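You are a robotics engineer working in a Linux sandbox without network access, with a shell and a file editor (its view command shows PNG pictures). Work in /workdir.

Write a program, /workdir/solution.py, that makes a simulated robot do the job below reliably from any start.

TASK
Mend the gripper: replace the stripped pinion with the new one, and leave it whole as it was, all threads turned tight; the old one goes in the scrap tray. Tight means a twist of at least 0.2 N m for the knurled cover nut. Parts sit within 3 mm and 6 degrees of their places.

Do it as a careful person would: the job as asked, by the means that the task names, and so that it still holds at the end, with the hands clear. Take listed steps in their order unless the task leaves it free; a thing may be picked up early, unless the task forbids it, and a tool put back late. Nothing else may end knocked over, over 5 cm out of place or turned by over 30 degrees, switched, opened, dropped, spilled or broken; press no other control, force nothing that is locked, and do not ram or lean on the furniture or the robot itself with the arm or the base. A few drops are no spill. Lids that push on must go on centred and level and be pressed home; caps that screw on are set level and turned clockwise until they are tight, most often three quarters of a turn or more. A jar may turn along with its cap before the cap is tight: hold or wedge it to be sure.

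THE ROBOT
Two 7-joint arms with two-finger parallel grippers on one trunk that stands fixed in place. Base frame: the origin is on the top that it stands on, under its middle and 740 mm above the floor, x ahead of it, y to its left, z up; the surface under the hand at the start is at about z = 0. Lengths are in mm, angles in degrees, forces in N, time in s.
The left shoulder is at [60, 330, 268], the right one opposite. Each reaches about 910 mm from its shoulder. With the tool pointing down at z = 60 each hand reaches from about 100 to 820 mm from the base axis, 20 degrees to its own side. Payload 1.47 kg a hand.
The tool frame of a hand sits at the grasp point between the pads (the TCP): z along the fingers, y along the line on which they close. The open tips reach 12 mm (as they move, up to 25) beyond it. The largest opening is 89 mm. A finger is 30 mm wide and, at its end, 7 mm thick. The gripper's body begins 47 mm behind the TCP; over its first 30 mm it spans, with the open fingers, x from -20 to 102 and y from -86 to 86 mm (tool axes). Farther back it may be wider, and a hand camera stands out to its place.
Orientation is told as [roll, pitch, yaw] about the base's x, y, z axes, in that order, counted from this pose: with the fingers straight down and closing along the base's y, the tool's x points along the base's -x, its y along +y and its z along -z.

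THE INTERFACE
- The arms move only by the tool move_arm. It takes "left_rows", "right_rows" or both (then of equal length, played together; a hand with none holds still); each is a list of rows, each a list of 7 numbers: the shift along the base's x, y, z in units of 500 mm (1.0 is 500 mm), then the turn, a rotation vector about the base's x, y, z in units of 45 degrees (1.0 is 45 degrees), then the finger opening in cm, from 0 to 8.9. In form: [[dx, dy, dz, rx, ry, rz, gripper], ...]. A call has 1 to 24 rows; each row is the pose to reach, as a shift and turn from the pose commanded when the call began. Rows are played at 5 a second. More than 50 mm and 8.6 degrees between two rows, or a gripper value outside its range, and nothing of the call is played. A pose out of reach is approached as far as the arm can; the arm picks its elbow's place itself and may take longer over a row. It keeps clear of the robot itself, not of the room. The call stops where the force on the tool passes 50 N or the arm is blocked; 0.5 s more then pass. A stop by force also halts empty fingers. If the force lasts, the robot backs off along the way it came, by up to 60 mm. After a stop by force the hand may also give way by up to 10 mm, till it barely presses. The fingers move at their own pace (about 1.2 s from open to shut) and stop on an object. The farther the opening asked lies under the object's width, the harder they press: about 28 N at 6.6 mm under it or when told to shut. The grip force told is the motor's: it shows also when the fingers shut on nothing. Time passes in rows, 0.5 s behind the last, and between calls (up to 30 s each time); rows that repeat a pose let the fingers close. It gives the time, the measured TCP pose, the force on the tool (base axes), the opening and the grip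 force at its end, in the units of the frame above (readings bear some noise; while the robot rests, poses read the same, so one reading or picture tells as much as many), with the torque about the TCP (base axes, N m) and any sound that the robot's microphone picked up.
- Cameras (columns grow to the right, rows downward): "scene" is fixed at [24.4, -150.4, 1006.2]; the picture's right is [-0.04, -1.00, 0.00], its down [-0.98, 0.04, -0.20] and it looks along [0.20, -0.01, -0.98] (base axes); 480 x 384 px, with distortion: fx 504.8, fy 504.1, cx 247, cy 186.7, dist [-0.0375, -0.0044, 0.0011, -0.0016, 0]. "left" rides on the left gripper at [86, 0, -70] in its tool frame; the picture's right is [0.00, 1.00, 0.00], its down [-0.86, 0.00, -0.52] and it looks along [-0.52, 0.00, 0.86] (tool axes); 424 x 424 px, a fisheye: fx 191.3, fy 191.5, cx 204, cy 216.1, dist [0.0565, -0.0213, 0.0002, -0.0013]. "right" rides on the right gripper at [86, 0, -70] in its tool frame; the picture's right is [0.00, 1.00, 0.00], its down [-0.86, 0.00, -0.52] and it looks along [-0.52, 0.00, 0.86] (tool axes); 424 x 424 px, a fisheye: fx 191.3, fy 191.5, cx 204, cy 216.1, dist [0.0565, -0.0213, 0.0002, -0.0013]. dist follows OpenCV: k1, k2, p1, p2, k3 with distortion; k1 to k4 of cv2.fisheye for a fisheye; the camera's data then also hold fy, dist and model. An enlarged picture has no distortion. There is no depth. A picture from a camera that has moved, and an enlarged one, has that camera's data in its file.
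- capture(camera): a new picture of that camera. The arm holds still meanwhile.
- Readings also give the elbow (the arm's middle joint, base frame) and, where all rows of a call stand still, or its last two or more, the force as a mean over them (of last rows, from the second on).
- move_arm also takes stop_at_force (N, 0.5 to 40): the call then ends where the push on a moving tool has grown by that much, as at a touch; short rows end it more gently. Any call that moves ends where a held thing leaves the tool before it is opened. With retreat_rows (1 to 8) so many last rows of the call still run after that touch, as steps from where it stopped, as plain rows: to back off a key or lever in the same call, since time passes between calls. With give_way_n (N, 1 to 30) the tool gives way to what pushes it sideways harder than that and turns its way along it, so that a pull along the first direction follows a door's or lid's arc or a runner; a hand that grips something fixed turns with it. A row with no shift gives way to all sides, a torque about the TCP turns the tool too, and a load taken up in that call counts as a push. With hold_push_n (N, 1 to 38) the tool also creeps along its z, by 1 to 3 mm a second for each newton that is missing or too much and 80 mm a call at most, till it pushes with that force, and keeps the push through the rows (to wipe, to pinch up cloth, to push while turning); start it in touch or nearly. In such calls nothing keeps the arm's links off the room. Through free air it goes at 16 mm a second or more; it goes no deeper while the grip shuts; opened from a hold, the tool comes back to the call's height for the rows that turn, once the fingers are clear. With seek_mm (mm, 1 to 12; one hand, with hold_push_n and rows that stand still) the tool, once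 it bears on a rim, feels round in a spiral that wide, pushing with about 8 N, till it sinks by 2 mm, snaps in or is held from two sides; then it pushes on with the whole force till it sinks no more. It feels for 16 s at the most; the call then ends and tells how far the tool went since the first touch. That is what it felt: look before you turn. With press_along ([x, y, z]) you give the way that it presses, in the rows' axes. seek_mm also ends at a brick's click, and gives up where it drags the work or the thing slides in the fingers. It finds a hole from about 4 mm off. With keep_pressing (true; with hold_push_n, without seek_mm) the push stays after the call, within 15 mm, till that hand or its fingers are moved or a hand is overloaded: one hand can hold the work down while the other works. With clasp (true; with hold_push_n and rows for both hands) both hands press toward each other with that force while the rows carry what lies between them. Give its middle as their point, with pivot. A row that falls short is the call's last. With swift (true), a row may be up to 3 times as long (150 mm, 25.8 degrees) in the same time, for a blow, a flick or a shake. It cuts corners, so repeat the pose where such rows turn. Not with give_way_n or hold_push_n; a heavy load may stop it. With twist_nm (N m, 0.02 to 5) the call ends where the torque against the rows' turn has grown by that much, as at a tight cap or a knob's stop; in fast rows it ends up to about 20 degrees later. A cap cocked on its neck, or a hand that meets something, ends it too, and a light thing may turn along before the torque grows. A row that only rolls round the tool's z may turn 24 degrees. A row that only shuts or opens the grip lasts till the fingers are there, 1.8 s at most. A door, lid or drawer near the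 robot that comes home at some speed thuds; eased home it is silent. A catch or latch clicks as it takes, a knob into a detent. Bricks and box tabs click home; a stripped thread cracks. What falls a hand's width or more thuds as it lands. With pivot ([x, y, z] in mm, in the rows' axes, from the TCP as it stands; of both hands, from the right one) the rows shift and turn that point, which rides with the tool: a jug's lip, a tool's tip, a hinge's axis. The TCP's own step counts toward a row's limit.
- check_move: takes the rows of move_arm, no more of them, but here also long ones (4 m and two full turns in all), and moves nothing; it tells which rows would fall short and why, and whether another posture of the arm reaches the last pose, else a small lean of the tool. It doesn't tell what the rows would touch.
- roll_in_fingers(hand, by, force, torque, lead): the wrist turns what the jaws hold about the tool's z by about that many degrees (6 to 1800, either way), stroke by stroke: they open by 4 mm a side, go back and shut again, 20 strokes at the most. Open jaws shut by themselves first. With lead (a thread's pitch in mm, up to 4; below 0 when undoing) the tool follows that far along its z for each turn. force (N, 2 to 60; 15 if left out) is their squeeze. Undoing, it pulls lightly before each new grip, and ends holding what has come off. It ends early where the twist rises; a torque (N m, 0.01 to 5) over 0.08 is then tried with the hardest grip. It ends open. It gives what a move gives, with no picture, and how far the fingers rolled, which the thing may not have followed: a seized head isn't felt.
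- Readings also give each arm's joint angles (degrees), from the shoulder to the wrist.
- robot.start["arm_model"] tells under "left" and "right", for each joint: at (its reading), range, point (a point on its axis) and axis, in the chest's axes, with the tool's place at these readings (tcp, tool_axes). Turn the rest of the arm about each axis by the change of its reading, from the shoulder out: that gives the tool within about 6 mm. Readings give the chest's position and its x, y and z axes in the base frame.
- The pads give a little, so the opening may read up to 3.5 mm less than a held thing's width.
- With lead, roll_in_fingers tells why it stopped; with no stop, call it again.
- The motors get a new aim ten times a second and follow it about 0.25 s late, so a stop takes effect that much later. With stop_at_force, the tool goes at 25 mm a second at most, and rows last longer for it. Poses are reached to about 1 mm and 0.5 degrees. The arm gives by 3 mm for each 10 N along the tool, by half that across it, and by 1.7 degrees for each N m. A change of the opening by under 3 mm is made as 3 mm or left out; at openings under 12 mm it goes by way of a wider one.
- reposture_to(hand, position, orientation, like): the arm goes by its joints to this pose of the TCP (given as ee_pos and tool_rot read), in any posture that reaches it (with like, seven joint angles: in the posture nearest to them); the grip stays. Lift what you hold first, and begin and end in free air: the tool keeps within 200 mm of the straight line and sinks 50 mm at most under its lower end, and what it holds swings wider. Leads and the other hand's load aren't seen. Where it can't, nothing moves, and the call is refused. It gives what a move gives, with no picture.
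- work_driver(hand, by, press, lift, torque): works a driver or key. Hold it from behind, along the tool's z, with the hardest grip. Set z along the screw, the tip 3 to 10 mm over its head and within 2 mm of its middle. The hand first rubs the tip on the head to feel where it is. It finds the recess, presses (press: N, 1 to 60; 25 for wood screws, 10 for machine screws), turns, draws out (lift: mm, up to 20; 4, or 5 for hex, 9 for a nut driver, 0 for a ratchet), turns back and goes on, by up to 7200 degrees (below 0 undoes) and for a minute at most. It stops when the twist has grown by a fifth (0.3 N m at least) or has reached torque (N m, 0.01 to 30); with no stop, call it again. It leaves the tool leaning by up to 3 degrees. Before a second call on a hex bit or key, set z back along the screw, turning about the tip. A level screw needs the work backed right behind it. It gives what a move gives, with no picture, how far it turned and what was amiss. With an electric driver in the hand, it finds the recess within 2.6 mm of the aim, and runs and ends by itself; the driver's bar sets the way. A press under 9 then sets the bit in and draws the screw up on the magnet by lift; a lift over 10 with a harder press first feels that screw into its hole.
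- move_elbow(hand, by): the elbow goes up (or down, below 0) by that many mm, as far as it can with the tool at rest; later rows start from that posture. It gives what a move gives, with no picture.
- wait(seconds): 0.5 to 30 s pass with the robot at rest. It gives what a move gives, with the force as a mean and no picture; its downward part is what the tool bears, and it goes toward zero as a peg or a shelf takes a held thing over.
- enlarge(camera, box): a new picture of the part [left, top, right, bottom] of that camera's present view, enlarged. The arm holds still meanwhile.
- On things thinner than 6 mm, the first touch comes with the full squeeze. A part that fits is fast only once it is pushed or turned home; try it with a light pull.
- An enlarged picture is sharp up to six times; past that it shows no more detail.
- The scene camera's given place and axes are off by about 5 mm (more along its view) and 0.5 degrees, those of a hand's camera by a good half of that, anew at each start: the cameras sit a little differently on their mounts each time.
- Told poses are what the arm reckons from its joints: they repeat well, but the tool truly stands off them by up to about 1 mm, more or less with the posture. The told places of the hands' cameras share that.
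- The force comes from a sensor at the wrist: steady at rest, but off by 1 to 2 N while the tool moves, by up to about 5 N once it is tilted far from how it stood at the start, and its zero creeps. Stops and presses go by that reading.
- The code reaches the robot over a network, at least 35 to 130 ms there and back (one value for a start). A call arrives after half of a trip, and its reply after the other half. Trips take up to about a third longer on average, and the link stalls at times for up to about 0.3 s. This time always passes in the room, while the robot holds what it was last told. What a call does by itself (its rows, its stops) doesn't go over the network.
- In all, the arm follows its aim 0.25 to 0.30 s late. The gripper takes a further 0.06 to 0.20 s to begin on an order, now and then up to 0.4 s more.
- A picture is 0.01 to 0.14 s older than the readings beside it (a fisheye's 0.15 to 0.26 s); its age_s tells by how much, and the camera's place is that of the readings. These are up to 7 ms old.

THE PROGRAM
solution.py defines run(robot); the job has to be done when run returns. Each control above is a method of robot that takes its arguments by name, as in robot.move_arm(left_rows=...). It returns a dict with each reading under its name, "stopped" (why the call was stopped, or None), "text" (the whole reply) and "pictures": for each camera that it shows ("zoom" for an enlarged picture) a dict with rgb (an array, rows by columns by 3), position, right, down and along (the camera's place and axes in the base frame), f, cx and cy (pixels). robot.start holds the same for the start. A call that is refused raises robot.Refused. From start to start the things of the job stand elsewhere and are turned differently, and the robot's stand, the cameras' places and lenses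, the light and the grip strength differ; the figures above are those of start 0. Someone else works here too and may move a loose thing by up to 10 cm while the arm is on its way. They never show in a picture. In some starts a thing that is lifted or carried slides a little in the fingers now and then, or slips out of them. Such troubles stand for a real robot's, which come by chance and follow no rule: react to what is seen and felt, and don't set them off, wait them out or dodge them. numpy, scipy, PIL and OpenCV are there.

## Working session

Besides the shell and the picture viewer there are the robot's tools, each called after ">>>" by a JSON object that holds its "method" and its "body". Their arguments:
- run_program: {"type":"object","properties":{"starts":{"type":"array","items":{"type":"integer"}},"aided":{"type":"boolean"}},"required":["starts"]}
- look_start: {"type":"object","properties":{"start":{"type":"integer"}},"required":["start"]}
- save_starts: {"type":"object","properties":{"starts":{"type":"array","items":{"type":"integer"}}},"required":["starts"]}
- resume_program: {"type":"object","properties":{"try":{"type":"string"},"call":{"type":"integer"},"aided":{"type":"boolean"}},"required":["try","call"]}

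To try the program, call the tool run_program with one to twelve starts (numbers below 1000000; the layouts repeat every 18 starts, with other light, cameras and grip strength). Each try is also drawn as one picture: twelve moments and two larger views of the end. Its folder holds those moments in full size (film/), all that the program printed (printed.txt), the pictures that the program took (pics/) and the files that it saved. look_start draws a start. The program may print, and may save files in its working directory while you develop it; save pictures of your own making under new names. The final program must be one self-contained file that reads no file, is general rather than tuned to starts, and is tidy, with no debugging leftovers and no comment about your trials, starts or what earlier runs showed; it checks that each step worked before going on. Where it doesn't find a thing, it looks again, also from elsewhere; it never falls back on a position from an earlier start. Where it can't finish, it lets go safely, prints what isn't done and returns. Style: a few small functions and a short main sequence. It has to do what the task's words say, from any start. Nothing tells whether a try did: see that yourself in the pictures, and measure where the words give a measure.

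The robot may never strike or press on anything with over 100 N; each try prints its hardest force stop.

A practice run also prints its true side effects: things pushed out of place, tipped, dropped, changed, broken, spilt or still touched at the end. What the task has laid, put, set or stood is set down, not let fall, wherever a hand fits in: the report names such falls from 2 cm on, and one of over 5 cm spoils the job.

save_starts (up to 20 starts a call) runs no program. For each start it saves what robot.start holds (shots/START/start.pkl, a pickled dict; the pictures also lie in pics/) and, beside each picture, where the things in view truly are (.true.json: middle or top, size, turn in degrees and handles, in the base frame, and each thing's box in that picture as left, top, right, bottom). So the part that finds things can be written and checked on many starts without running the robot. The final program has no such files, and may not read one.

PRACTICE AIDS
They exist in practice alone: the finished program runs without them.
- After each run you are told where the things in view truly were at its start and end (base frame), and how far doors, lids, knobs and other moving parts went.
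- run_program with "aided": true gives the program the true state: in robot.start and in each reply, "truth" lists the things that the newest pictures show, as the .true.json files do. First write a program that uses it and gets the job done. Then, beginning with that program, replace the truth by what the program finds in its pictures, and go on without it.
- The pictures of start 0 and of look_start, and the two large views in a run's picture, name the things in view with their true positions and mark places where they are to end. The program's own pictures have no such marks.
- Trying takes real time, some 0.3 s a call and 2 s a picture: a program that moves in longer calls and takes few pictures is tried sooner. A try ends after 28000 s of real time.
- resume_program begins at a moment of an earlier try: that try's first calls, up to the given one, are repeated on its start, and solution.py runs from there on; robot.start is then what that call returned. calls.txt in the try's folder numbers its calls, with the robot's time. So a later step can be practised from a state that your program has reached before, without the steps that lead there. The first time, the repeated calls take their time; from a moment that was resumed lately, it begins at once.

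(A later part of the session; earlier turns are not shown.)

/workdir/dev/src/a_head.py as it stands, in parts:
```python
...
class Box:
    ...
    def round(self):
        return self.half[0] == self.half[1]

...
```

```bash
cd /workdir; awk '/STEP take_off_cover/{f=1} /STEP scrap/{f=0} f' runs/038_start112/log.txt | cut -c1-250 | sed 's/F=\[.*Tz=\S*//' | head -70
```

```text
==== STEP take_off_cover
  [395 l n24 o36 ] t=342.8 [204.5, -229.9, 200.5] r=[-0.3, 0.0, 90.5] w=35.6 g=0.1  J=[54, 24, 27, 92, -12, 66, -6] j7=-6.2 E=[138, 185, 516]
  [396 l n1 o0 ] t=344.1 [204.1, -229.9, 200.6] r=[-0.1, -0.1, 90.5] w=35.6 g=0.1  J=[74, 22, 2, 92, -1, 66, -13] j7=-13.3 E=[102, 177, 520]
  [398 l n1 o36 ] t=345.1 [205.0, -230.9, 200.5] r=[0.0, 0.0, 90.1] w=35.6 g=0.0  J=[74, 22, 2, 92, -1, 65, -14] j7=-13.8 E=[103, 176, 519]
FIT fit017 cover guess [ 204.74 -230.29  101.  ] -89.91 -> [ 204.76 -229.96  101.  ] -90.15 score 0.62 
  [403 l n21 o36 ] t=351.9 [205.2, -229.4, 162.4] r=[0.0, 0.0, 90.0] w=35.6 g=0.1  J=[73, 24, 2, 96, -1, 60, -14] j7=-13.7 E=[106, 169, 514]
  [405 l n1 o36 ] t=352.9 [204.5, -229.9, 163.5] r=[0.0, 0.0, 89.5] w=35.6 g=0.0  J=[73, 24, 3, 96, -1, 60, -14] j7=-14.1 E=[106, 169, 514]
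FIT fit018 cover guess [ 204.76 -229.96  101.  ] -90.15 -> [ 204.48 -229.82  101.  ] -90.08 score 0.6 
  [408 l n1 o36 ] t=355.2 [204.7, -229.3, 143.0] r=[-0.1, 0.1, 90.1] w=35.6 g=0.1  J=[73, 25, 3, 98, -1, 57, -14] j7=-13.5 E=[107, 165, 511]
  [409 l n8 o36 {'stop_at_force': 6}] t=357.5 [204.2, -230.3, 112.7] r=[0.3, -0.3, 89.5] w=35.6 g=0.0  J=[73, 28, 3, 99, -2, 54, -14] j7=-13.9 E=[111, 154, 503]
  [410 l n1 o0 ] t=358.8 [204.5, -230.3, 112.7] r=[0.2, -0.3, 89.6] w=26.1 g=27.2  J=[73, 28, 3, 99, -2, 54, -14] j7=-13.9 E=[111, 154, 503]
  [411 l n8 o0 {'stop_at_force': 8}] t=361.0 [204.5, -230.3, 121.5] r=[-0.1, 0.1, 89.6] w=26.1 g=27.8  J=[73, 27, 3, 99, -2, 54, -14] j7=-13.7 E=[110, 158, 506]
  [412 l n6 o0 {'stop_at_force': 12}] t=362.9 [204.1, -230.1, 143.9] r=[-0.1, 0.1, 89.5] w=26.1 g=28.4  J=[73, 25, 3, 98, -2, 57, -14] j7=-13.7 E=[108, 165, 511]
  [415 l n24 o0 ] t=369.4 [326.1, -107.6, 330.0] r=[-0.1, 0.2, -3.4] w=26.1 g=27.5  J=[53, 7, 6, 92, 0, 81, -124] j7=-124.3 E=[107, 258, 553]
  [417 l n14 o0 ] t=373.2 [405.0, 169.6, 329.8] r=[0.0, 0.3, 29.8] w=0.0 g=9.7  J=[38, -19, -11, 119, -3, 80, -122] j7=-122.1 E=[27, 367, 562] heard: thud stopped in row 14 (left hand): the held thing left the tool; the comma
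SLIPPED cover [405.  169.6 329.8  29.8   0. ]
  [418 l n1 o36 ] t=374.7 [405.0, 169.5, 329.8] r=[0.0, 0.3, 29.8] w=36.0 g=0.1  J=[38, -19, -11, 119, -3, 80, -122] j7=-122.1 E=[27, 367, 562]
  [421 l n21 o36 ] t=379.9 [405.4, 169.7, 200.4] r=[0.2, -0.1, 30.3] w=36.0 g=0.1  J=[37, -15, -11, 137, -4, 58, -122] j7=-121.7 E=[43, 355, 564]
  [423 l n1 o36 ] t=380.9 [404.6, 169.9, 199.0] r=[-0.4, 0.3, 29.7] w=36.0 g=0.0  J=[37, -16, -12, 138, -3, 57, -123] j7=-122.8 E=[42, 356, 564]
FIT fit019 cover guess [405.  169.6  20. ] -149.88 -> [405.25 176.3   20.  ] -147.17 score 0.68 
  [428 l n21 o36 ] t=387.9 [405.1, 175.5, 82.0] r=[0.4, 0.0, 32.9] w=36.0 g=0.1  J=[36, -2, -12, 147, -1, 36, -122] j7=-122.1 E=[99, 315, 563]
  [430 l n1 o36 ] t=388.9 [405.0, 177.3, 82.3] r=[-0.1, 0.0, 32.9] w=36.0 g=0.0  J=[36, -3, -12, 147, -1, 35, -123] j7=-122.6 E=[97, 317, 563]
FIT fit020 cover guess [405.25 176.3   20.  ] -147.17 -> [404.43 176.55  20.  ] -147.01 score 0.66 
  [433 l n1 o36 ] t=391.2 [404.3, 177.1, 61.9] r=[0.0, 0.0, 32.9] w=36.0 g=0.1  J=[36, 1, -12, 148, 0, 31, -123] j7=-123.4 E=[111, 307, 560]
  [434 l n8 o36 {'stop_at_force': 6}] t=393.5 [404.8, 175.7, 32.3] r=[-0.1, 0.0, 32.9] w=36.0 g=0.1  J=[36, 6, -11, 148, 3, 26, -125] j7=-125.1 E=[133, 290, 554]
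  [435 l n1 o0 ] t=394.9 [404.8, 175.7, 32.3] r=[-0.1, 0.0, 32.9] w=26.1 g=27.2  J=[36, 6, -11, 148, 3, 26, -125] j7=-125.1 E=[133, 290, 554]
  [436 l n8 o0 {'stop_at_force': 8}] t=397.2 [404.8, 175.9, 41.1] r=[-0.1, 0.0, 32.9] w=26.1 g=27.5  J=[36, 4, -11, 148, 2, 27, -124] j7=-124.5 E=[126, 295, 556]
  [437 l n6 o0 {'stop_at_force': 12}] t=399.1 [404.3, 176.0, 62.7] r=[-0.1, 0.0, 32.9] w=26.1 g=27.7  J=[36, 0, -11, 148, 0, 32, -123] j7=-123.2 E=[110, 307, 561]
  [440 l n24 o0 ] t=401.4 [403.9, 175.9, 193.6] r=[0.0, -0.2, 32.9] w=0.0 g=23.0  J=[35, -16, -10, 139, -3, 57, -120] j7=-120.1 E=[40, 354, 564] stopped in row 5 (left hand): the held thing left the tool; the commanded pose i
SLIPPED cover [403.9 175.9 193.6  32.9  -0. ]
  [441 l n1 o36 ] t=402.8 [404.1, 175.7, 193.6] r=[0.1, -0.2, 32.9] w=36.0 g=0.0  J=[35, -16, -10, 139, -3, 57, -120] j7=-120.1 E=[41, 354, 564]
  [444 l n22 o36 ] t=408.3 [403.8, 175.8, 199.4] r=[0.1, -0.2, 32.9] w=36.0 g=0.1  J=[35, -16, -10, 138, -4, 58, -120] j7=-120.1 E=[39, 356, 564]
  [446 l n1 o36 ] t=409.3 [403.7, 175.6, 200.7] r=[0.0, 0.3, 32.9] w=36.0 g=0.1  J=[35, -16, -10, 138, -3, 58, -121] j7=-120.6 E=[39, 356, 564]
FIT fit021 cover guess [403.9 175.9  20. ] -147.01 -> [404.82 172.62  20.  ] -146.06 score 0.66 
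  [451 l n21 o36 ] t=416.1 [404.4, 172.8, 82.0] r=[0.1, -0.2, 33.9] w=36.0 g=0.1  J=[35, -2, -10, 147, -1, 35, -121] j7=-120.7 E=[98, 315, 563]
  [453 l n1 o36 ] t=417.0 [405.1, 173.5, 82.0] r=[0.0, -0.2, 33.9] w=36.0 g=0.0  J=[35, -2, -10, 147, -1, 35, -121] j7=-120.9 E=[98, 315, 563]
FIT fit022 cover guess [404.82 172.62  20.  ] -146.06 -> [404.41 173.02  20.  ] -146.01 score 0.65 
  [456 l n1 o36 ] t=419.5 [404.4, 172.6, 62.2] r=[0.0, 0.3, 34.4] w=36.0 g=0.1  J=[35, 1, -10, 147, 1, 32, -122] j7=-121.8 E=[112, 305, 560]
  [457 l n8 o36 {'stop_at_force': 6}] t=421.8 [404.4, 172.7, 31.3] r=[-0.3, -0.1, 34.0] w=36.0 g=0.0  J=[34, 6, -9, 148, 3, 25, -123] j7=-123.4 E=[134, 290, 554]
  [458 l n1 o0 ] t=423.3 [404.3, 172.8, 31.3] r=[-0.3, -0.1, 34.0] w=26.1 g=27.7  J=[34, 6, -9, 148, 3, 25, -123] j7=-123.4 E=[134, 290, 554]
  [459 l n8 o0 {'stop_at_force': 8}] t=425.6 [404.5, 173.2, 40.6] r=[0.1, -0.1, 34.0] w=26.1 g=27.7  J=[34, 5, -10, 148, 1, 28, -122] j7=-122.5 E=[128, 294, 556]
  [460 l n6 o0 {'stop_at_force': 12}] t=427.4 [404.8, 172.5, 62.7] r=[0.0, 0.4, 34.0] w=26.1 g=28.2  J=[34, 1, -10, 147, 1, 32, -122] j7=-122.3 E=[112, 305, 560]
  [463 l n24 o0 ] t=433.6 [404.6, 170.5, 200.1] r=[-0.1, -0.3, 30.4] w=26.1 g=28.1  J=[34, -16, -8, 138, -3, 58, -122] j7=-122.3 E=[40, 353, 564]
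  [465 l n2 o0 ] t=434.8 [404.5, 169.1, 199.5] r=[-0.2, 0.2, 29.9] w=26.1 g=27.6  J=[34, -16, -9, 138, -2, 58, -123] j7=-123.2 E=[41, 352, 564]
  [467 l n5 o0 ] t=436.6 [404.8, 169.5, 71.7] r=[0.3, -0.2, 29.9] w=26.1 g=28.0  J=[34, 0, -9, 147, -1, 34, -124] j7=-124.4 E=[106, 309, 561]
  [470 l n1 o0 ] t=439.1 [404.7, 170.1, 47.7] r=[0.2, 0.2, 29.9] w=26.1 g=27.9  J=[34, 4, -9, 147, 1, 29, -126] j7=-126.2 E=[124, 297, 557]
  [471 l n21 o0 {'stop_at_force': 3}] t=442.4 [404.8, 169.7, 31.2] r=[-0.3, 0.1, 29.9] w=26.1 g=27.9  J=[33, 7, -8, 148, 3, 25, -127] j7=-127.3 E=[135, 289, 553] stopped in row 13 (left hand): the force on the tool changed by 
  [473 l n1 o36 ] t=444.8 [404.3, 169.3, 31.2] r=[-0.3, 0.1, 29.9] w=36.0 g=0.0  J=[33, 7, -8, 148, 3, 25, -127] j7=-127.3 E=[135, 289, 553]
  [474 l n2 o36 ] t=445.9 [403.8, 169.7, 81.2] r=[-0.1, -0.4, 29.8] w=36.0 g=0.1  J=[33, -2, -8, 147, -1, 35, -124] j7=-124.4 E=[98, 314, 563]
FIT fit023 cover guess [404.43 169.31  20.  ] -150.11 -> [404.78 169.49  20.  ] -150.02 score 0.66 
```

```bash
cd /workdir; awk '/STEP fit_cover/{f=1} /STEP fit_nuts/{f=0} f' runs/038_start112/log.txt | cut -c1-290 | sed 's/F=\[.*Tz=\S*//' | head -48; echo; awk '/STEP fit_new/{f=1} /DENSEST/{f=0} f' runs/038_start125/log.txt | cut -c1-200 | grep -v '^  \[.*\] t=.*E=\[[^s]*$' 
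```

```text
==== STEP fit_cover
  [683 l n1 o36 ] t=717.7 [204.8, -228.7, 157.9] r=[0.1, 0.0, 105.8] w=36.0 g=0.1  J=[51, 27, 29, 96, -15, 60, 11] j7=10.7 E=[150, 179, 508]
  [686 l n24 o36 ] t=723.7 [406.4, 152.0, 329.3] r=[-0.1, -0.2, -155.0] w=36.0 g=0.1  J=[19, -17, 7, 118, 2, 80, 50] j7=50.3 E=[22, 337, 563]
  [688 l n1 o36 ] t=724.7 [404.2, 168.8, 330.3] r=[0.3, 0.2, -150.0] w=36.0 g=0.0  J=[18, -20, 6, 120, 2, 79, 53] j7=53.1 E=[12, 340, 562]
  [690 l n3 o36 ] t=726.1 [405.5, 169.2, 200.1] r=[-0.2, 0.0, -150.0] w=36.0 g=0.0  J=[18, -15, 7, 137, 2, 58, 53] j7=53.3 E=[33, 332, 564]
FIT fit037 cover guess [404.78 169.49  20.  ] -150.02 -> [404.36 169.14  20.  ] -150.0 score 0.76 
  [695 l n21 o36 ] t=732.9 [404.6, 169.4, 81.5] r=[-0.2, 0.1, -150.1] w=36.0 g=0.1  J=[17, -2, 8, 146, 0, 36, 55] j7=54.9 E=[98, 311, 563]
  [697 l n1 o36 ] t=734.0 [404.2, 168.9, 81.9] r=[0.0, -0.4, -150.0] w=36.0 g=0.0  J=[17, -2, 8, 146, 1, 36, 54] j7=54.2 E=[98, 311, 563]
FIT fit038 cover guess [404.36 169.14  20.  ] -150.0 -> [404.58 168.72  20.  ] -149.93 score 0.7 
  [700 l n1 o36 ] t=736.4 [405.0, 168.4, 62.7] r=[-0.1, 0.1, -150.0] w=36.0 g=0.0  J=[17, 1, 8, 147, -1, 32, 56] j7=55.6 E=[114, 306, 560]
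  [701 l n8 o36 {'stop_at_force': 6}] t=738.6 [404.5, 169.2, 32.0] r=[0.4, 0.2, -150.0] w=36.0 g=0.1  J=[17, 6, 8, 148, -2, 25, 56] j7=56.4 E=[139, 299, 553]
  [702 l n1 o0 ] t=740.1 [404.3, 169.2, 31.9] r=[0.4, 0.2, -150.0] w=26.1 g=27.5  J=[17, 6, 8, 148, -2, 25, 56] j7=56.4 E=[139, 299, 553]
  [703 l n8 o0 {'stop_at_force': 8}] t=742.4 [403.9, 169.0, 40.9] r=[-0.1, 0.1, -150.0] w=26.1 g=27.8  J=[17, 5, 8, 148, -2, 28, 56] j7=56.4 E=[131, 301, 556]
  [704 l n6 o0 {'stop_at_force': 12}] t=744.3 [404.7, 169.4, 63.0] r=[0.0, -0.4, -150.0] w=26.1 g=27.9  J=[17, 1, 8, 147, 0, 32, 55] j7=54.6 E=[114, 306, 560]
  [707 l n24 o0 ] t=747.0 [404.2, 168.8, 250.0] r=[0.1, -0.3, -150.0] w=0.0 g=20.3  J=[16, -18, 8, 132, 3, 67, 52] j7=52.5 E=[18, 335, 563] heard: thud stopped in row 8 (left hand): the held thing left the tool; the commanded pose is now the measured one
SLIPPED cover [404.2 168.8 250.  210.   -0. ]
  [708 l n1 o36 ] t=748.5 [404.5, 168.7, 250.0] r=[0.0, -0.4, -150.0] w=36.0 g=0.0  J=[16, -18, 8, 131, 3, 67, 53] j7=52.6 E=[18, 335, 563]
  [711 l n21 o36 ] t=753.7 [404.0, 169.1, 200.7] r=[-0.1, 0.1, -150.0] w=36.0 g=0.0  J=[16, -16, 8, 138, 2, 58, 53] j7=53.1 E=[30, 331, 564]
  [713 l n1 o36 ] t=754.7 [404.0, 169.0, 199.5] r=[-0.1, 0.1, -150.0] w=36.0 g=0.0  J=[16, -16, 8, 138, 2, 58, 53] j7=53.1 E=[30, 331, 564]
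FIT fit039 cover guess [404.2 168.8  20. ] -149.93 -> [404.58 169.46  20.  ] -150.91 score 0.74 
  [718 l n21 o36 ] t=761.4 [404.4, 169.4, 81.2] r=[0.5, -0.3, -150.5] w=36.0 g=0.0  J=[16, -2, 9, 147, 2, 35, 53] j7=53.2 E=[97, 311, 563]
  [720 l n1 o36 ] t=762.4 [404.8, 169.0, 82.7] r=[0.0, 0.1, -151.0] w=36.0 g=0.1  J=[16, -2, 9, 146, 0, 36, 54] j7=53.9 E=[97, 311, 563]
FIT fit040 cover guess [404.58 169.46  20.  ] -150.91 -> [404.97 169.3   20.  ] -150.8 score 0.7 
  [723 l n1 o36 ] t=764.8 [404.7, 169.6, 61.8] r=[-0.1, 0.0, -150.9] w=36.0 g=0.0  J=[16, 1, 9, 147, -1, 32, 54] j7=54.5 E=[114, 306, 560]
  [724 l n8 o36 {'stop_at_force': 6}] t=767.0 [405.1, 169.3, 31.9] r=[-0.1, 0.1, -151.0] w=36.0 g=0.0  J=[16, 7, 9, 148, -3, 26, 56] j7=56.0 E=[140, 299, 553]
  [725 l n1 o0 ] t=768.5 [405.1, 169.3, 32.0] r=[-0.1, 0.1, -151.0] w=26.1 g=28.0  J=[16, 7, 9, 148, -3, 26, 56] j7=56.0 E=[140, 299, 553]
  [726 l n8 o0 {'stop_at_force': 8}] t=770.8 [404.9, 169.1, 41.4] r=[-0.1, 0.1, -151.0] w=26.1 g=27.6  J=[16, 5, 9, 148, -2, 28, 56] j7=55.5 E=[132, 301, 556]
  [727 l n6 o0 {'stop_at_force': 12}] t=772.7 [405.3, 169.0, 63.2] r=[-0.1, 0.1, -150.9] w=26.1 g=28.0  J=[16, 1, 9, 147, -1, 32, 54] j7=54.5 E=[113, 306, 560]
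  [730 l n24 o0 ] t=776.0 [404.7, 169.6, 323.3] r=[0.3, -0.1, -151.0] w=0.0 g=20.9  J=[15, -20, 8, 121, 3, 78, 51] j7=51.2 E=[11, 336, 562] heard: thud stopped in row 10 (left hand): the held thing left the tool; the commanded pose is now the measured one
SLIPPED cover [404.7 169.6 323.3 209.   -0. ]
  [731 l n1 o36 ] t=777.5 [404.9, 169.4, 323.5] r=[0.3, -0.1, -151.0] w=36.0 g=0.1  J=[15, -20, 8, 121, 3, 78, 51] j7=51.2 E=[11, 336, 562]
  [734 l n21 o36 ] t=782.6 [404.7, 170.0, 199.2] r=[0.2, -0.2, -151.0] w=36.0 g=0.1  J=[15, -16, 9, 138, 3, 58, 51] j7=51.2 E=[30, 329, 564]
  [736 l n1 o36 ] t=783.6 [404.6, 169.7, 200.8] r=[-0.3, 0.3, -150.5] w=36.0 g=0.0  J=[15, -16, 10, 137, 3, 58, 52] j7=52.4 E=[30, 329, 564]
FIT fit041 cover guess [404.7 169.6  20. ] -150.8 -> [401.96 171.39  20.  ] -154.54 score 0.76 
  [741 l n21 o36 ] t=790.5 [401.8, 171.0, 82.0] r=[-0.1, 0.1, -154.6] w=36.0 g=0.0  J=[15, -3, 10, 147, 1, 35, 50] j7=50.0 E=[94, 311, 563]
  [743 l n1 o36 ] t=791.5 [402.7, 171.4, 82.4] r=[0.0, 0.1, -154.5] w=36.0 g=0.1  J=[15, -3, 10, 147, 1, 35, 50] j7=49.8 E=[95, 311, 563]
FIT fit042 cover guess [401.96 171.39  20.  ] -154.54 -> [402.38 171.22  20.  ] -154.38 score 0.71 
  [746 l n1 o36 ] t=793.8 [402.3, 171.5, 62.0] r=[0.1, -0.4, -154.6] w=36.0 g=0.1  J=[14, 1, 10, 148, 0, 32, 50] j7=49.8 E=[112, 307, 560]
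  [747 l n8 o36 {'stop_at_force': 6}] t=796.0 [401.8, 171.4, 31.4] r=[-0.1, 0.1, -154.5] w=36.0 g=0.0  J=[15, 6, 10, 148, -3, 26, 52] j7=52.4 E=[138, 300, 554]
  [748 l n1 o0 ] t=797.5 [401.7, 171.4, 31.4] r=[0.0, 0.1, -154.5] w=26.1 g=27.3  J=[15, 6, 10, 148, -3, 26, 52] j7=52.4 E=[138, 300, 554]
  [749 l n8 o0 {'stop_at_force': 8}] t=799.8 [402.0, 170.8, 40.6] r=[0.0, 0.1, -154.6] w=26.1 g=28.1  J=[15, 4, 10, 148, -2, 27, 52] j7=51.9 E=[130, 302, 556]
  [750 l n6 o0 {'stop_at_force': 12}] t=801.8 [401.8, 171.2, 62.4] r=[-0.1, 0.1, -154.6] w=26.1 g=28.0  J=[15, 1, 10, 148, 0, 32, 51] j7=50.7 E=[111, 307, 560]
  [753 l n24 o0 ] t=808.0 [312.0, -14.9, 101.8] r=[0.0, -0.1, 111.7] w=26.1 g=27.8  J=[35, 4, 19, 136, -2, 41, -13] j7=-13.1 E=[105, 277, 557]
  [755 l n15 o0 ] t=811.8 [205.2, -229.6, 184.5] r=[0.1, -0.1, 90.3] w=26.1 g=28.0  J=[52, 25, 29, 94, -13, 64, -6] j7=-5.8 E=[144, 183, 513]
  [757 l n2 o0 ] t=812.9 [204.9, -230.1, 143.4] r=[0.0, 0.0, 89.9] w=26.1 g=28.0  J=[52, 28, 28, 97, -15, 59, -5] j7=-5.1 E=[150, 174, 505]
FIT fit043 cover guess [ 204.9  -230.61  132.  ] 90.02 -> [ 204.06 -231.06  132.68] 89.71 score 0.71 
HOLD [ -0.51   0.   -11.4 ] 0.12 -> [ -1.24   0.46 -10.92] -0.09
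  [760 l n1 o0 ] t=815.4 [205.2, -229.6, 134.9] r=[-0.1, 0.1, 89.8] w=26.1 g=27.2  J=[52, 28, 28, 98, -15, 57, -5] j7=-4.9 E=[151, 172, 504]

==== STEP fit_new_pinion
FIT fit023 new pinion guess [ 112.06 -142.39   26.  ] 9.46 -> [ 115.78 -140.96   26.  ] 6.86 score 0.73 
FIT fit024 new pinion guess [ 115.78 -140.96   26.  ] 6.86 -> [ 115.94 -140.94   26.  ] 6.9 score 0.69 
FIT fit025 new pinion guess [ 255.18 -130.08  131.3 ] -0.1 -> [ 254.97 -129.8   132.3 ] -0.1 score 0.66 
HOLD [ -0.18  -0.   -11.4 ] -90.0 -> [ -0.     0.11 -10.4 ] -90.0
  [305 l n23 o0 {'stop_at_force': 5}] t=393.9 [256.2, -130.4, 124.2] r=[0.1, -0.1, 89.9] w=15.9 g=24.2 F=[-0.1, 0.5, 0.2] Tz=0.0 J=[68, 13, -2, 119, 1, 48, -24] j7=-23.6 E=[105, 221, 541] stopped in r
TOUCH new pinion off [ 1.06 -0.73 18.   -0.15  0.  ]
SEEK new pinion off [-0.14 -0.23  6.7  -0.15  0.  ]
FIT fit026 new pinion guess [ 255.14 -129.87   96.  ] -0.1 -> [ 255.16 -131.53  103.19] 2.7 score 0.43 
SITS new pinion across 2.37 along -6.98
FIT fit027 new pinion guess [ 255.16 -131.53  103.19] 2.7 -> [ 255.17 -131.17  103.19] 2.98 score 0.48 
FIT fit028 new pinion guess [ 255.17 -131.17  103.19] 2.98 -> [ 255.   -131.2   103.19] 2.94 score 0.41 
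```

```bash
cd /workdir; for f in runs/03[68]_start*/log.txt; do echo -n "${f:5:12}: "; grep -E '^(TOUCH|SEEK) new|SITS new' $f | sed -E 's/new pinion //; s/off \[ *\S+ +\S+ +(\S+).*/\1/; s/across (\S+) along//' | tr '\n' ' '; echo; done; echo; python3 - <<'EOF'
import re, glob
for f in sorted(glob.glob('/workdir/runs/03[68]_start*/log.txt')):
    out = []
    for l in open(f):
        m = re.match(r'\s+\[(\d+) ([lr]) n(\d+) o0 .*? t=\S+ \[(.*?)\] r=.*? w=(\S+)', l)
        if m and int(m[3]) > 2 and float(m[5]) < 30 and eval(m[4])[2] > 192: out.append((int(m[1]), m[2], [round(v) for v in eval(m[4])]))
    print(f[14:26], out)
EOF
```

```text
036_start43/: TOUCH 16.29 SEEK -0.01 SITS  -1.97 
036_start46/: TOUCH 17.73 SEEK 0.43 SITS  -0.83 
036_start50/: TOUCH 16.44 SEEK -0.06 SITS  -0.85 
036_start54/: TOUCH 17.19 SEEK 0.69 SITS  -1.51 
036_start55/: TOUCH 16.91 SEEK 0.11 SITS  -2.3 
036_start58/: TOUCH 16.61 SEEK 0.41 SITS  -1.32 
038_start108: TOUCH 16.31 SEEK -0.09 SITS  -1.21 
038_start109: TOUCH 16.78 SEEK 0.38 SITS  -1.18 
038_start110: TOUCH 17.78 SEEK 6.38 SITS  -4.92 TOUCH 16.64 SEEK 0.44 SITS  -0.6 
038_start111: TOUCH 16.37 SEEK 0.57 SITS  -1.83 
038_start112: TOUCH 16.37 SEEK 0.07 SITS  -1.23 
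038_start113: TOUCH 17.99 SEEK 9.49 TOUCH 10.19 TOUCH 10.19 TOUCH 11.19 TOUCH 11.09 TOUCH 13.59 TOUCH 7.66 TOUCH 8.06 TOUCH 7.96 TOUCH 9.66 TOUCH 10.76 TOUCH 11.66 SITS  11.99 TOUCH 17.48 SEEK -0.42 SITS  -1.23 
038_start114: TOUCH 16.38 SEEK 0.78 SITS  -1.18 
038_start118: TOUCH 16.98 SEEK 0.48 SITS  -0.78 
038_start121: TOUCH 16.77 SEEK 0.77 SITS  -1.4 
038_start122: 
038_start124: TOUCH 16.73 SEEK 0.73 SITS  -1.7 
038_start125: TOUCH 18. SEEK 6.7 SITS  -6.98 TOUCH 17.21 SEEK 0.91 SITS  -1.6 

036_start43/ []
036_start46/ []
036_start50/ []
036_start54/ []
036_start55/ []
036_start58/ []
038_start108 []
038_start109 []
038_start110 []
038_start111 []
038_start112 [(415, 'l', [326, -108, 330]), (417, 'l', [405, 170, 330]), (440, 'l', [404, 176, 194]), (463, 'l', [405, 170, 200]), (707, 'l', [404, 169, 250]), (730, 'l', [405, 170, 323])]
038_start113 []
038_start114 [(110, 'l', [404, 80, 200]), (540, 'l', [304, -133, 200]), (543, 'l', [252, -181, 201])]
038_start118 []
038_start121 [(247, 'l', [330, 181, 199]), (249, 'l', [307, 231, 200]), (403, 'l', [330, -30, 200]), (405, 'l', [307, -88, 200])]
038_start122 []
038_start124 []
038_start125 []
```

```bash
cd /workdir; for s in 113 110; do echo == $s; awk '/STEP fit_new/{f=1} /STEP fit_cover/{f=0} f' runs/038_start$s/log.txt | sed -E 's/ J=.*E=\[[^]]*\]//; s/stopped in row ([0-9]+).*/STOP \1/' | cut -c1-170 | awk '/HOLD|FIT|TOUCH|SEEK|SITS|LYING|seek|stop_at_force.: 5/' | head -64; done
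```

```text
== 113
FIT fit023 new pinion guess [ 105.59 -170.68   26.  ] 90.0 -> [ 111.59 -168.5    26.  ] 88.82 score 0.76 
FIT fit024 new pinion guess [ 111.59 -168.5    26.  ] 88.82 -> [ 110.87 -167.41   26.  ] 88.83 score 0.73 
FIT fit025 new pinion guess [254.67 -29.28 131.8 ] 67.02 -> [254.47 -28.58 132.19] 67.02 score 0.66 
HOLD [ -0.47   0.   -11.4 ] -37.77 -> [  0.47   0.06 -11.21] -37.77
  [307 l n24 o0 {'stop_at_force': 5}] t=396.3 [255.1, -30.9, 125.4] r=[-0.2, 0.1, 105.3] w=16.0 g=27.3 F=[0.3, 0.4, 0.9] Tz=-0.01 STOP 8
TOUCH new pinion off [-0.56  0.02 17.99  0.25  0.  ]
  [309 l n2 o0 {'seek_mm': 4}] t=402.9 [254.8, -29.5, 116.7] r=[0.2, 0.2, 104.9] w=16.0 g=27.5 F=[0.5, 0.0, 1.0] Tz=-0.01 the left tool went since the first touch: [0.5, 
SEEK new pinion off [ 0.04  0.62  9.49 -0.05  0.  ]
  [312 l n14 o0 {'stop_at_force': 5}] t=406.1 [255.0, -29.9, 117.3] r=[0.0, -0.4, 109.0] w=16.0 g=28.1 F=[0.2, -0.5, -0.1] Tz=0.0 STOP 4
TOUCH new pinion off [ 0.24  0.22 10.19  3.95  0.  ]
  [315 l n15 o0 {'stop_at_force': 5}] t=409.9 [255.1, -29.7, 117.4] r=[0.1, 0.3, 101.1] w=16.0 g=27.7 F=[0.4, 0.4, 0.7] Tz=0.0 STOP 6
TOUCH new pinion off [ 0.34  0.42 10.19 -3.95  0.  ]
  [318 l n15 o0 {'stop_at_force': 5}] t=413.3 [254.8, -30.0, 118.4] r=[0.0, -0.1, 112.8] w=16.0 g=28.2 F=[-0.3, 0.5, 1.0] Tz=-0.01 STOP 4
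TOUCH new pinion off [ 0.04  0.12 11.19  7.75  0.  ]
  [321 l n16 o0 {'stop_at_force': 5}] t=417.1 [255.0, -30.0, 118.3] r=[0.0, -0.1, 97.2] w=16.0 g=27.8 F=[-0.6, 0.0, 0.9] Tz=-0.01 STOP 5
TOUCH new pinion off [ 0.24  0.12 11.09 -7.85  0.  ]
  [324 l n16 o0 {'stop_at_force': 5}] t=420.5 [255.0, -29.7, 120.8] r=[0.0, -0.1, 116.7] w=16.0 g=27.6 F=[0.1, 0.1, 1.1] Tz=-0.01 STOP 3
TOUCH new pinion off [ 0.34  0.42 13.59 11.65  0.  ]
FIT fit026 new pinion guess [254.33 -29.28 131.09] 78.92 -> [255.09 -30.25 129.66] 78.92 score 0.5 
HOLD [  0.47   0.06 -11.21] -37.77 -> [ -0.73  -0.19 -12.74] -37.77
  [331 l n22 o0 {'stop_at_force': 5}] t=429.3 [254.6, -29.3, 116.4] r=[0.1, 0.1, 105.3] w=16.0 g=28.1 F=[0.8, -0.8, 0.0] Tz=0.0 STOP 15
TOUCH new pinion off [ 0.39 -0.38  7.66  0.25  0.  ]
  [334 l n12 o0 {'stop_at_force': 5}] t=432.7 [254.8, -29.4, 116.8] r=[-0.2, -0.2, 108.9] w=16.0 g=28.2 F=[0.3, -0.8, 0.5] Tz=0.0 STOP 5
TOUCH new pinion off [ 0.59 -0.38  8.06  3.85  0.  ]
  [337 l n13 o0 {'stop_at_force': 5}] t=436.4 [255.0, -29.4, 116.7] r=[0.0, -0.1, 101.3] w=16.0 g=27.8 F=[0.1, -0.5, 0.4] Tz=0.0 STOP 6
TOUCH new pinion off [ 0.69 -0.38  7.96 -3.75  0.  ]
  [340 l n14 o0 {'stop_at_force': 5}] t=439.7 [254.8, -29.5, 118.4] r=[0.1, 0.0, 113.3] w=16.0 g=27.5 F=[0.2, 0.1, 0.8] Tz=0.0 STOP 3
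TOUCH new pinion off [ 0.59 -0.48  9.66  8.25  0.  ]
  [343 l n14 o0 {'stop_at_force': 5}] t=443.5 [254.7, -29.4, 119.5] r=[-0.2, -0.1, 97.1] w=16.0 g=27.8 F=[-0.3, -1.0, 0.8] Tz=0.0 STOP 5
TOUCH new pinion off [ 0.59 -0.28 10.76 -8.05  0.  ]
  [346 l n15 o0 {'stop_at_force': 5}] t=447.2 [254.9, -29.4, 120.4] r=[0.0, -0.2, 117.4] w=16.0 g=27.5 F=[0.2, -0.7, 1.2] Tz=0.0 STOP 5
TOUCH new pinion off [ 0.69 -0.48 11.66 12.35  0.  ]
FIT fit027 new pinion guess [254.59 -29.68  96.  ] 79.62 -> [249.17 -21.53  87.78] 78.1 score 0.17 
SITS new pinion across 4.44 along 11.99
FIT fit028 new pinion guess [255.35 -29.86 107.55] 79.62 -> [255.1  -29.53 107.55] 81.29 score 0.69 
FIT fit029 new pinion guess [255.1  -29.53 107.55] 81.29 -> [254.96 -29.32 107.55] 81.22 score 0.65 
FIT fit030 new pinion guess [254.87 -30.06 131.55] 90.22 -> [254.31 -27.62 129.68] 90.22 score 0.68 
HOLD [  0.04  -0.   -11.55] -7.18 -> [  2.53   0.15 -13.52] -7.08
  [380 l n23 o0 {'stop_at_force': 5}] t=487.2 [255.1, -32.3, 127.0] r=[0.1, 0.0, 96.8] w=16.0 g=27.8 F=[0.1, 0.5, 0.6] Tz=0.0 STOP 7
TOUCH new pinion off [ 0.16 -0.13 17.48 -0.06  0.  ]
  [382 l n2 o0 {'seek_mm': 4}] t=494.4 [255.3, -28.9, 109.1] r=[0.0, 0.1, 97.0] w=16.0 g=28.3 F=[-0.1, 0.4, 0.6] Tz=0.0 the left tool went since the first touch: [-0.3, 3
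SEEK new pinion off [ 0.26  3.17 -0.42  0.14  0.  ]
FIT fit031 new pinion guess [254.59 -29.68  96.  ] 89.92 -> [255.02 -29.51  97.51] 89.9 score 0.68 
SITS new pinion across 1.0 along -1.23
== 110
FIT fit023 new pinion guess [ 184.54 -217.56   26.  ] 45.0 -> [ 187.84 -214.21   26.  ] 46.56 score 0.73 
FIT fit024 new pinion guess [ 187.84 -214.21   26.  ] 46.56 -> [ 187.28 -213.69   26.  ] 46.63 score 0.72 
FIT fit025 new pinion guess [304.62 -80.81 131.4 ] 22.83 -> [303.65 -80.53 131.88] 22.83 score 0.48 
HOLD [ -0.52  -0.   -12.5 ] -59.97 -> [ -0.35   1.   -12.02] -60.07
  [310 l n22 o0 {'stop_at_force': 5}] t=424.9 [304.9, -80.4, 125.8] r=[-0.1, 0.3, 82.3] w=16.0 g=27.8 F=[-0.6, 0.3, -0.4] Tz=0.0 STOP 6
TOUCH new pinion off [-0.67 -0.06 17.78 -0.3   0.  ]
  [312 l n2 o0 {'seek_mm': 4}] t=431.7 [305.1, -79.5, 114.3] r=[-0.1, 0.4, 82.6] w=15.5 g=27.8 F=[-0.3, -0.2, -0.4] Tz=0.0 the left tool went since the first touch: [-0.1
SEEK new pinion off [-0.47  0.84  6.38 -0.    0.  ]
FIT fit026 new pinion guess [304.54 -80.56  96.  ] 22.53 -> [304.53 -80.54 101.8 ] 24.37 score 0.47 
SITS new pinion across 3.07 along -4.92
FIT fit027 new pinion guess [304.53 -80.54 101.8 ] 24.37 -> [304.41 -80.92 101.8 ] 25.94 score 0.44 
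FIT fit028 new pinion guess [304.41 -80.92 101.8 ] 25.94 -> [304.17 -80.7  101.8 ] 24.98 score 0.44 
FIT fit029 new pinion guess [303.87 -80.3  131.3 ] 22.59 -> [303.17 -78.78 130.43] 22.59 score 0.54 
HOLD [  0.22   0.   -10.8 ] -68.61 -> [  1.66   0.68 -11.66] -68.61
  [346 l n23 o0 {'stop_at_force': 5}] t=474.5 [304.9, -81.9, 124.1] r=[0.0, -0.2, 91.2] w=16.0 g=28.4 F=[-0.2, 0.5, -0.6] Tz=0.0 STOP 8
TOUCH new pinion off [-0.25  0.2  16.64  0.05  0.  ]
  [348 l n2 o0 {'seek_mm': 4}] t=480.7 [304.6, -81.2, 108.1] r=[-0.4, -0.4, 91.1] w=16.0 g=27.8 F=[-0.3, 0.2, -0.1] Tz=-0.01 the left tool went since the first touch: [-0
SEEK new pinion off [-0.45  0.9   0.44  0.05  0.  ]
FIT fit030 new pinion guess [304.54 -80.56  96.  ] 22.58 -> [304.03 -80.37  96.85] 19.56 score 0.66 
SITS new pinion across 0.81 along -0.6
```

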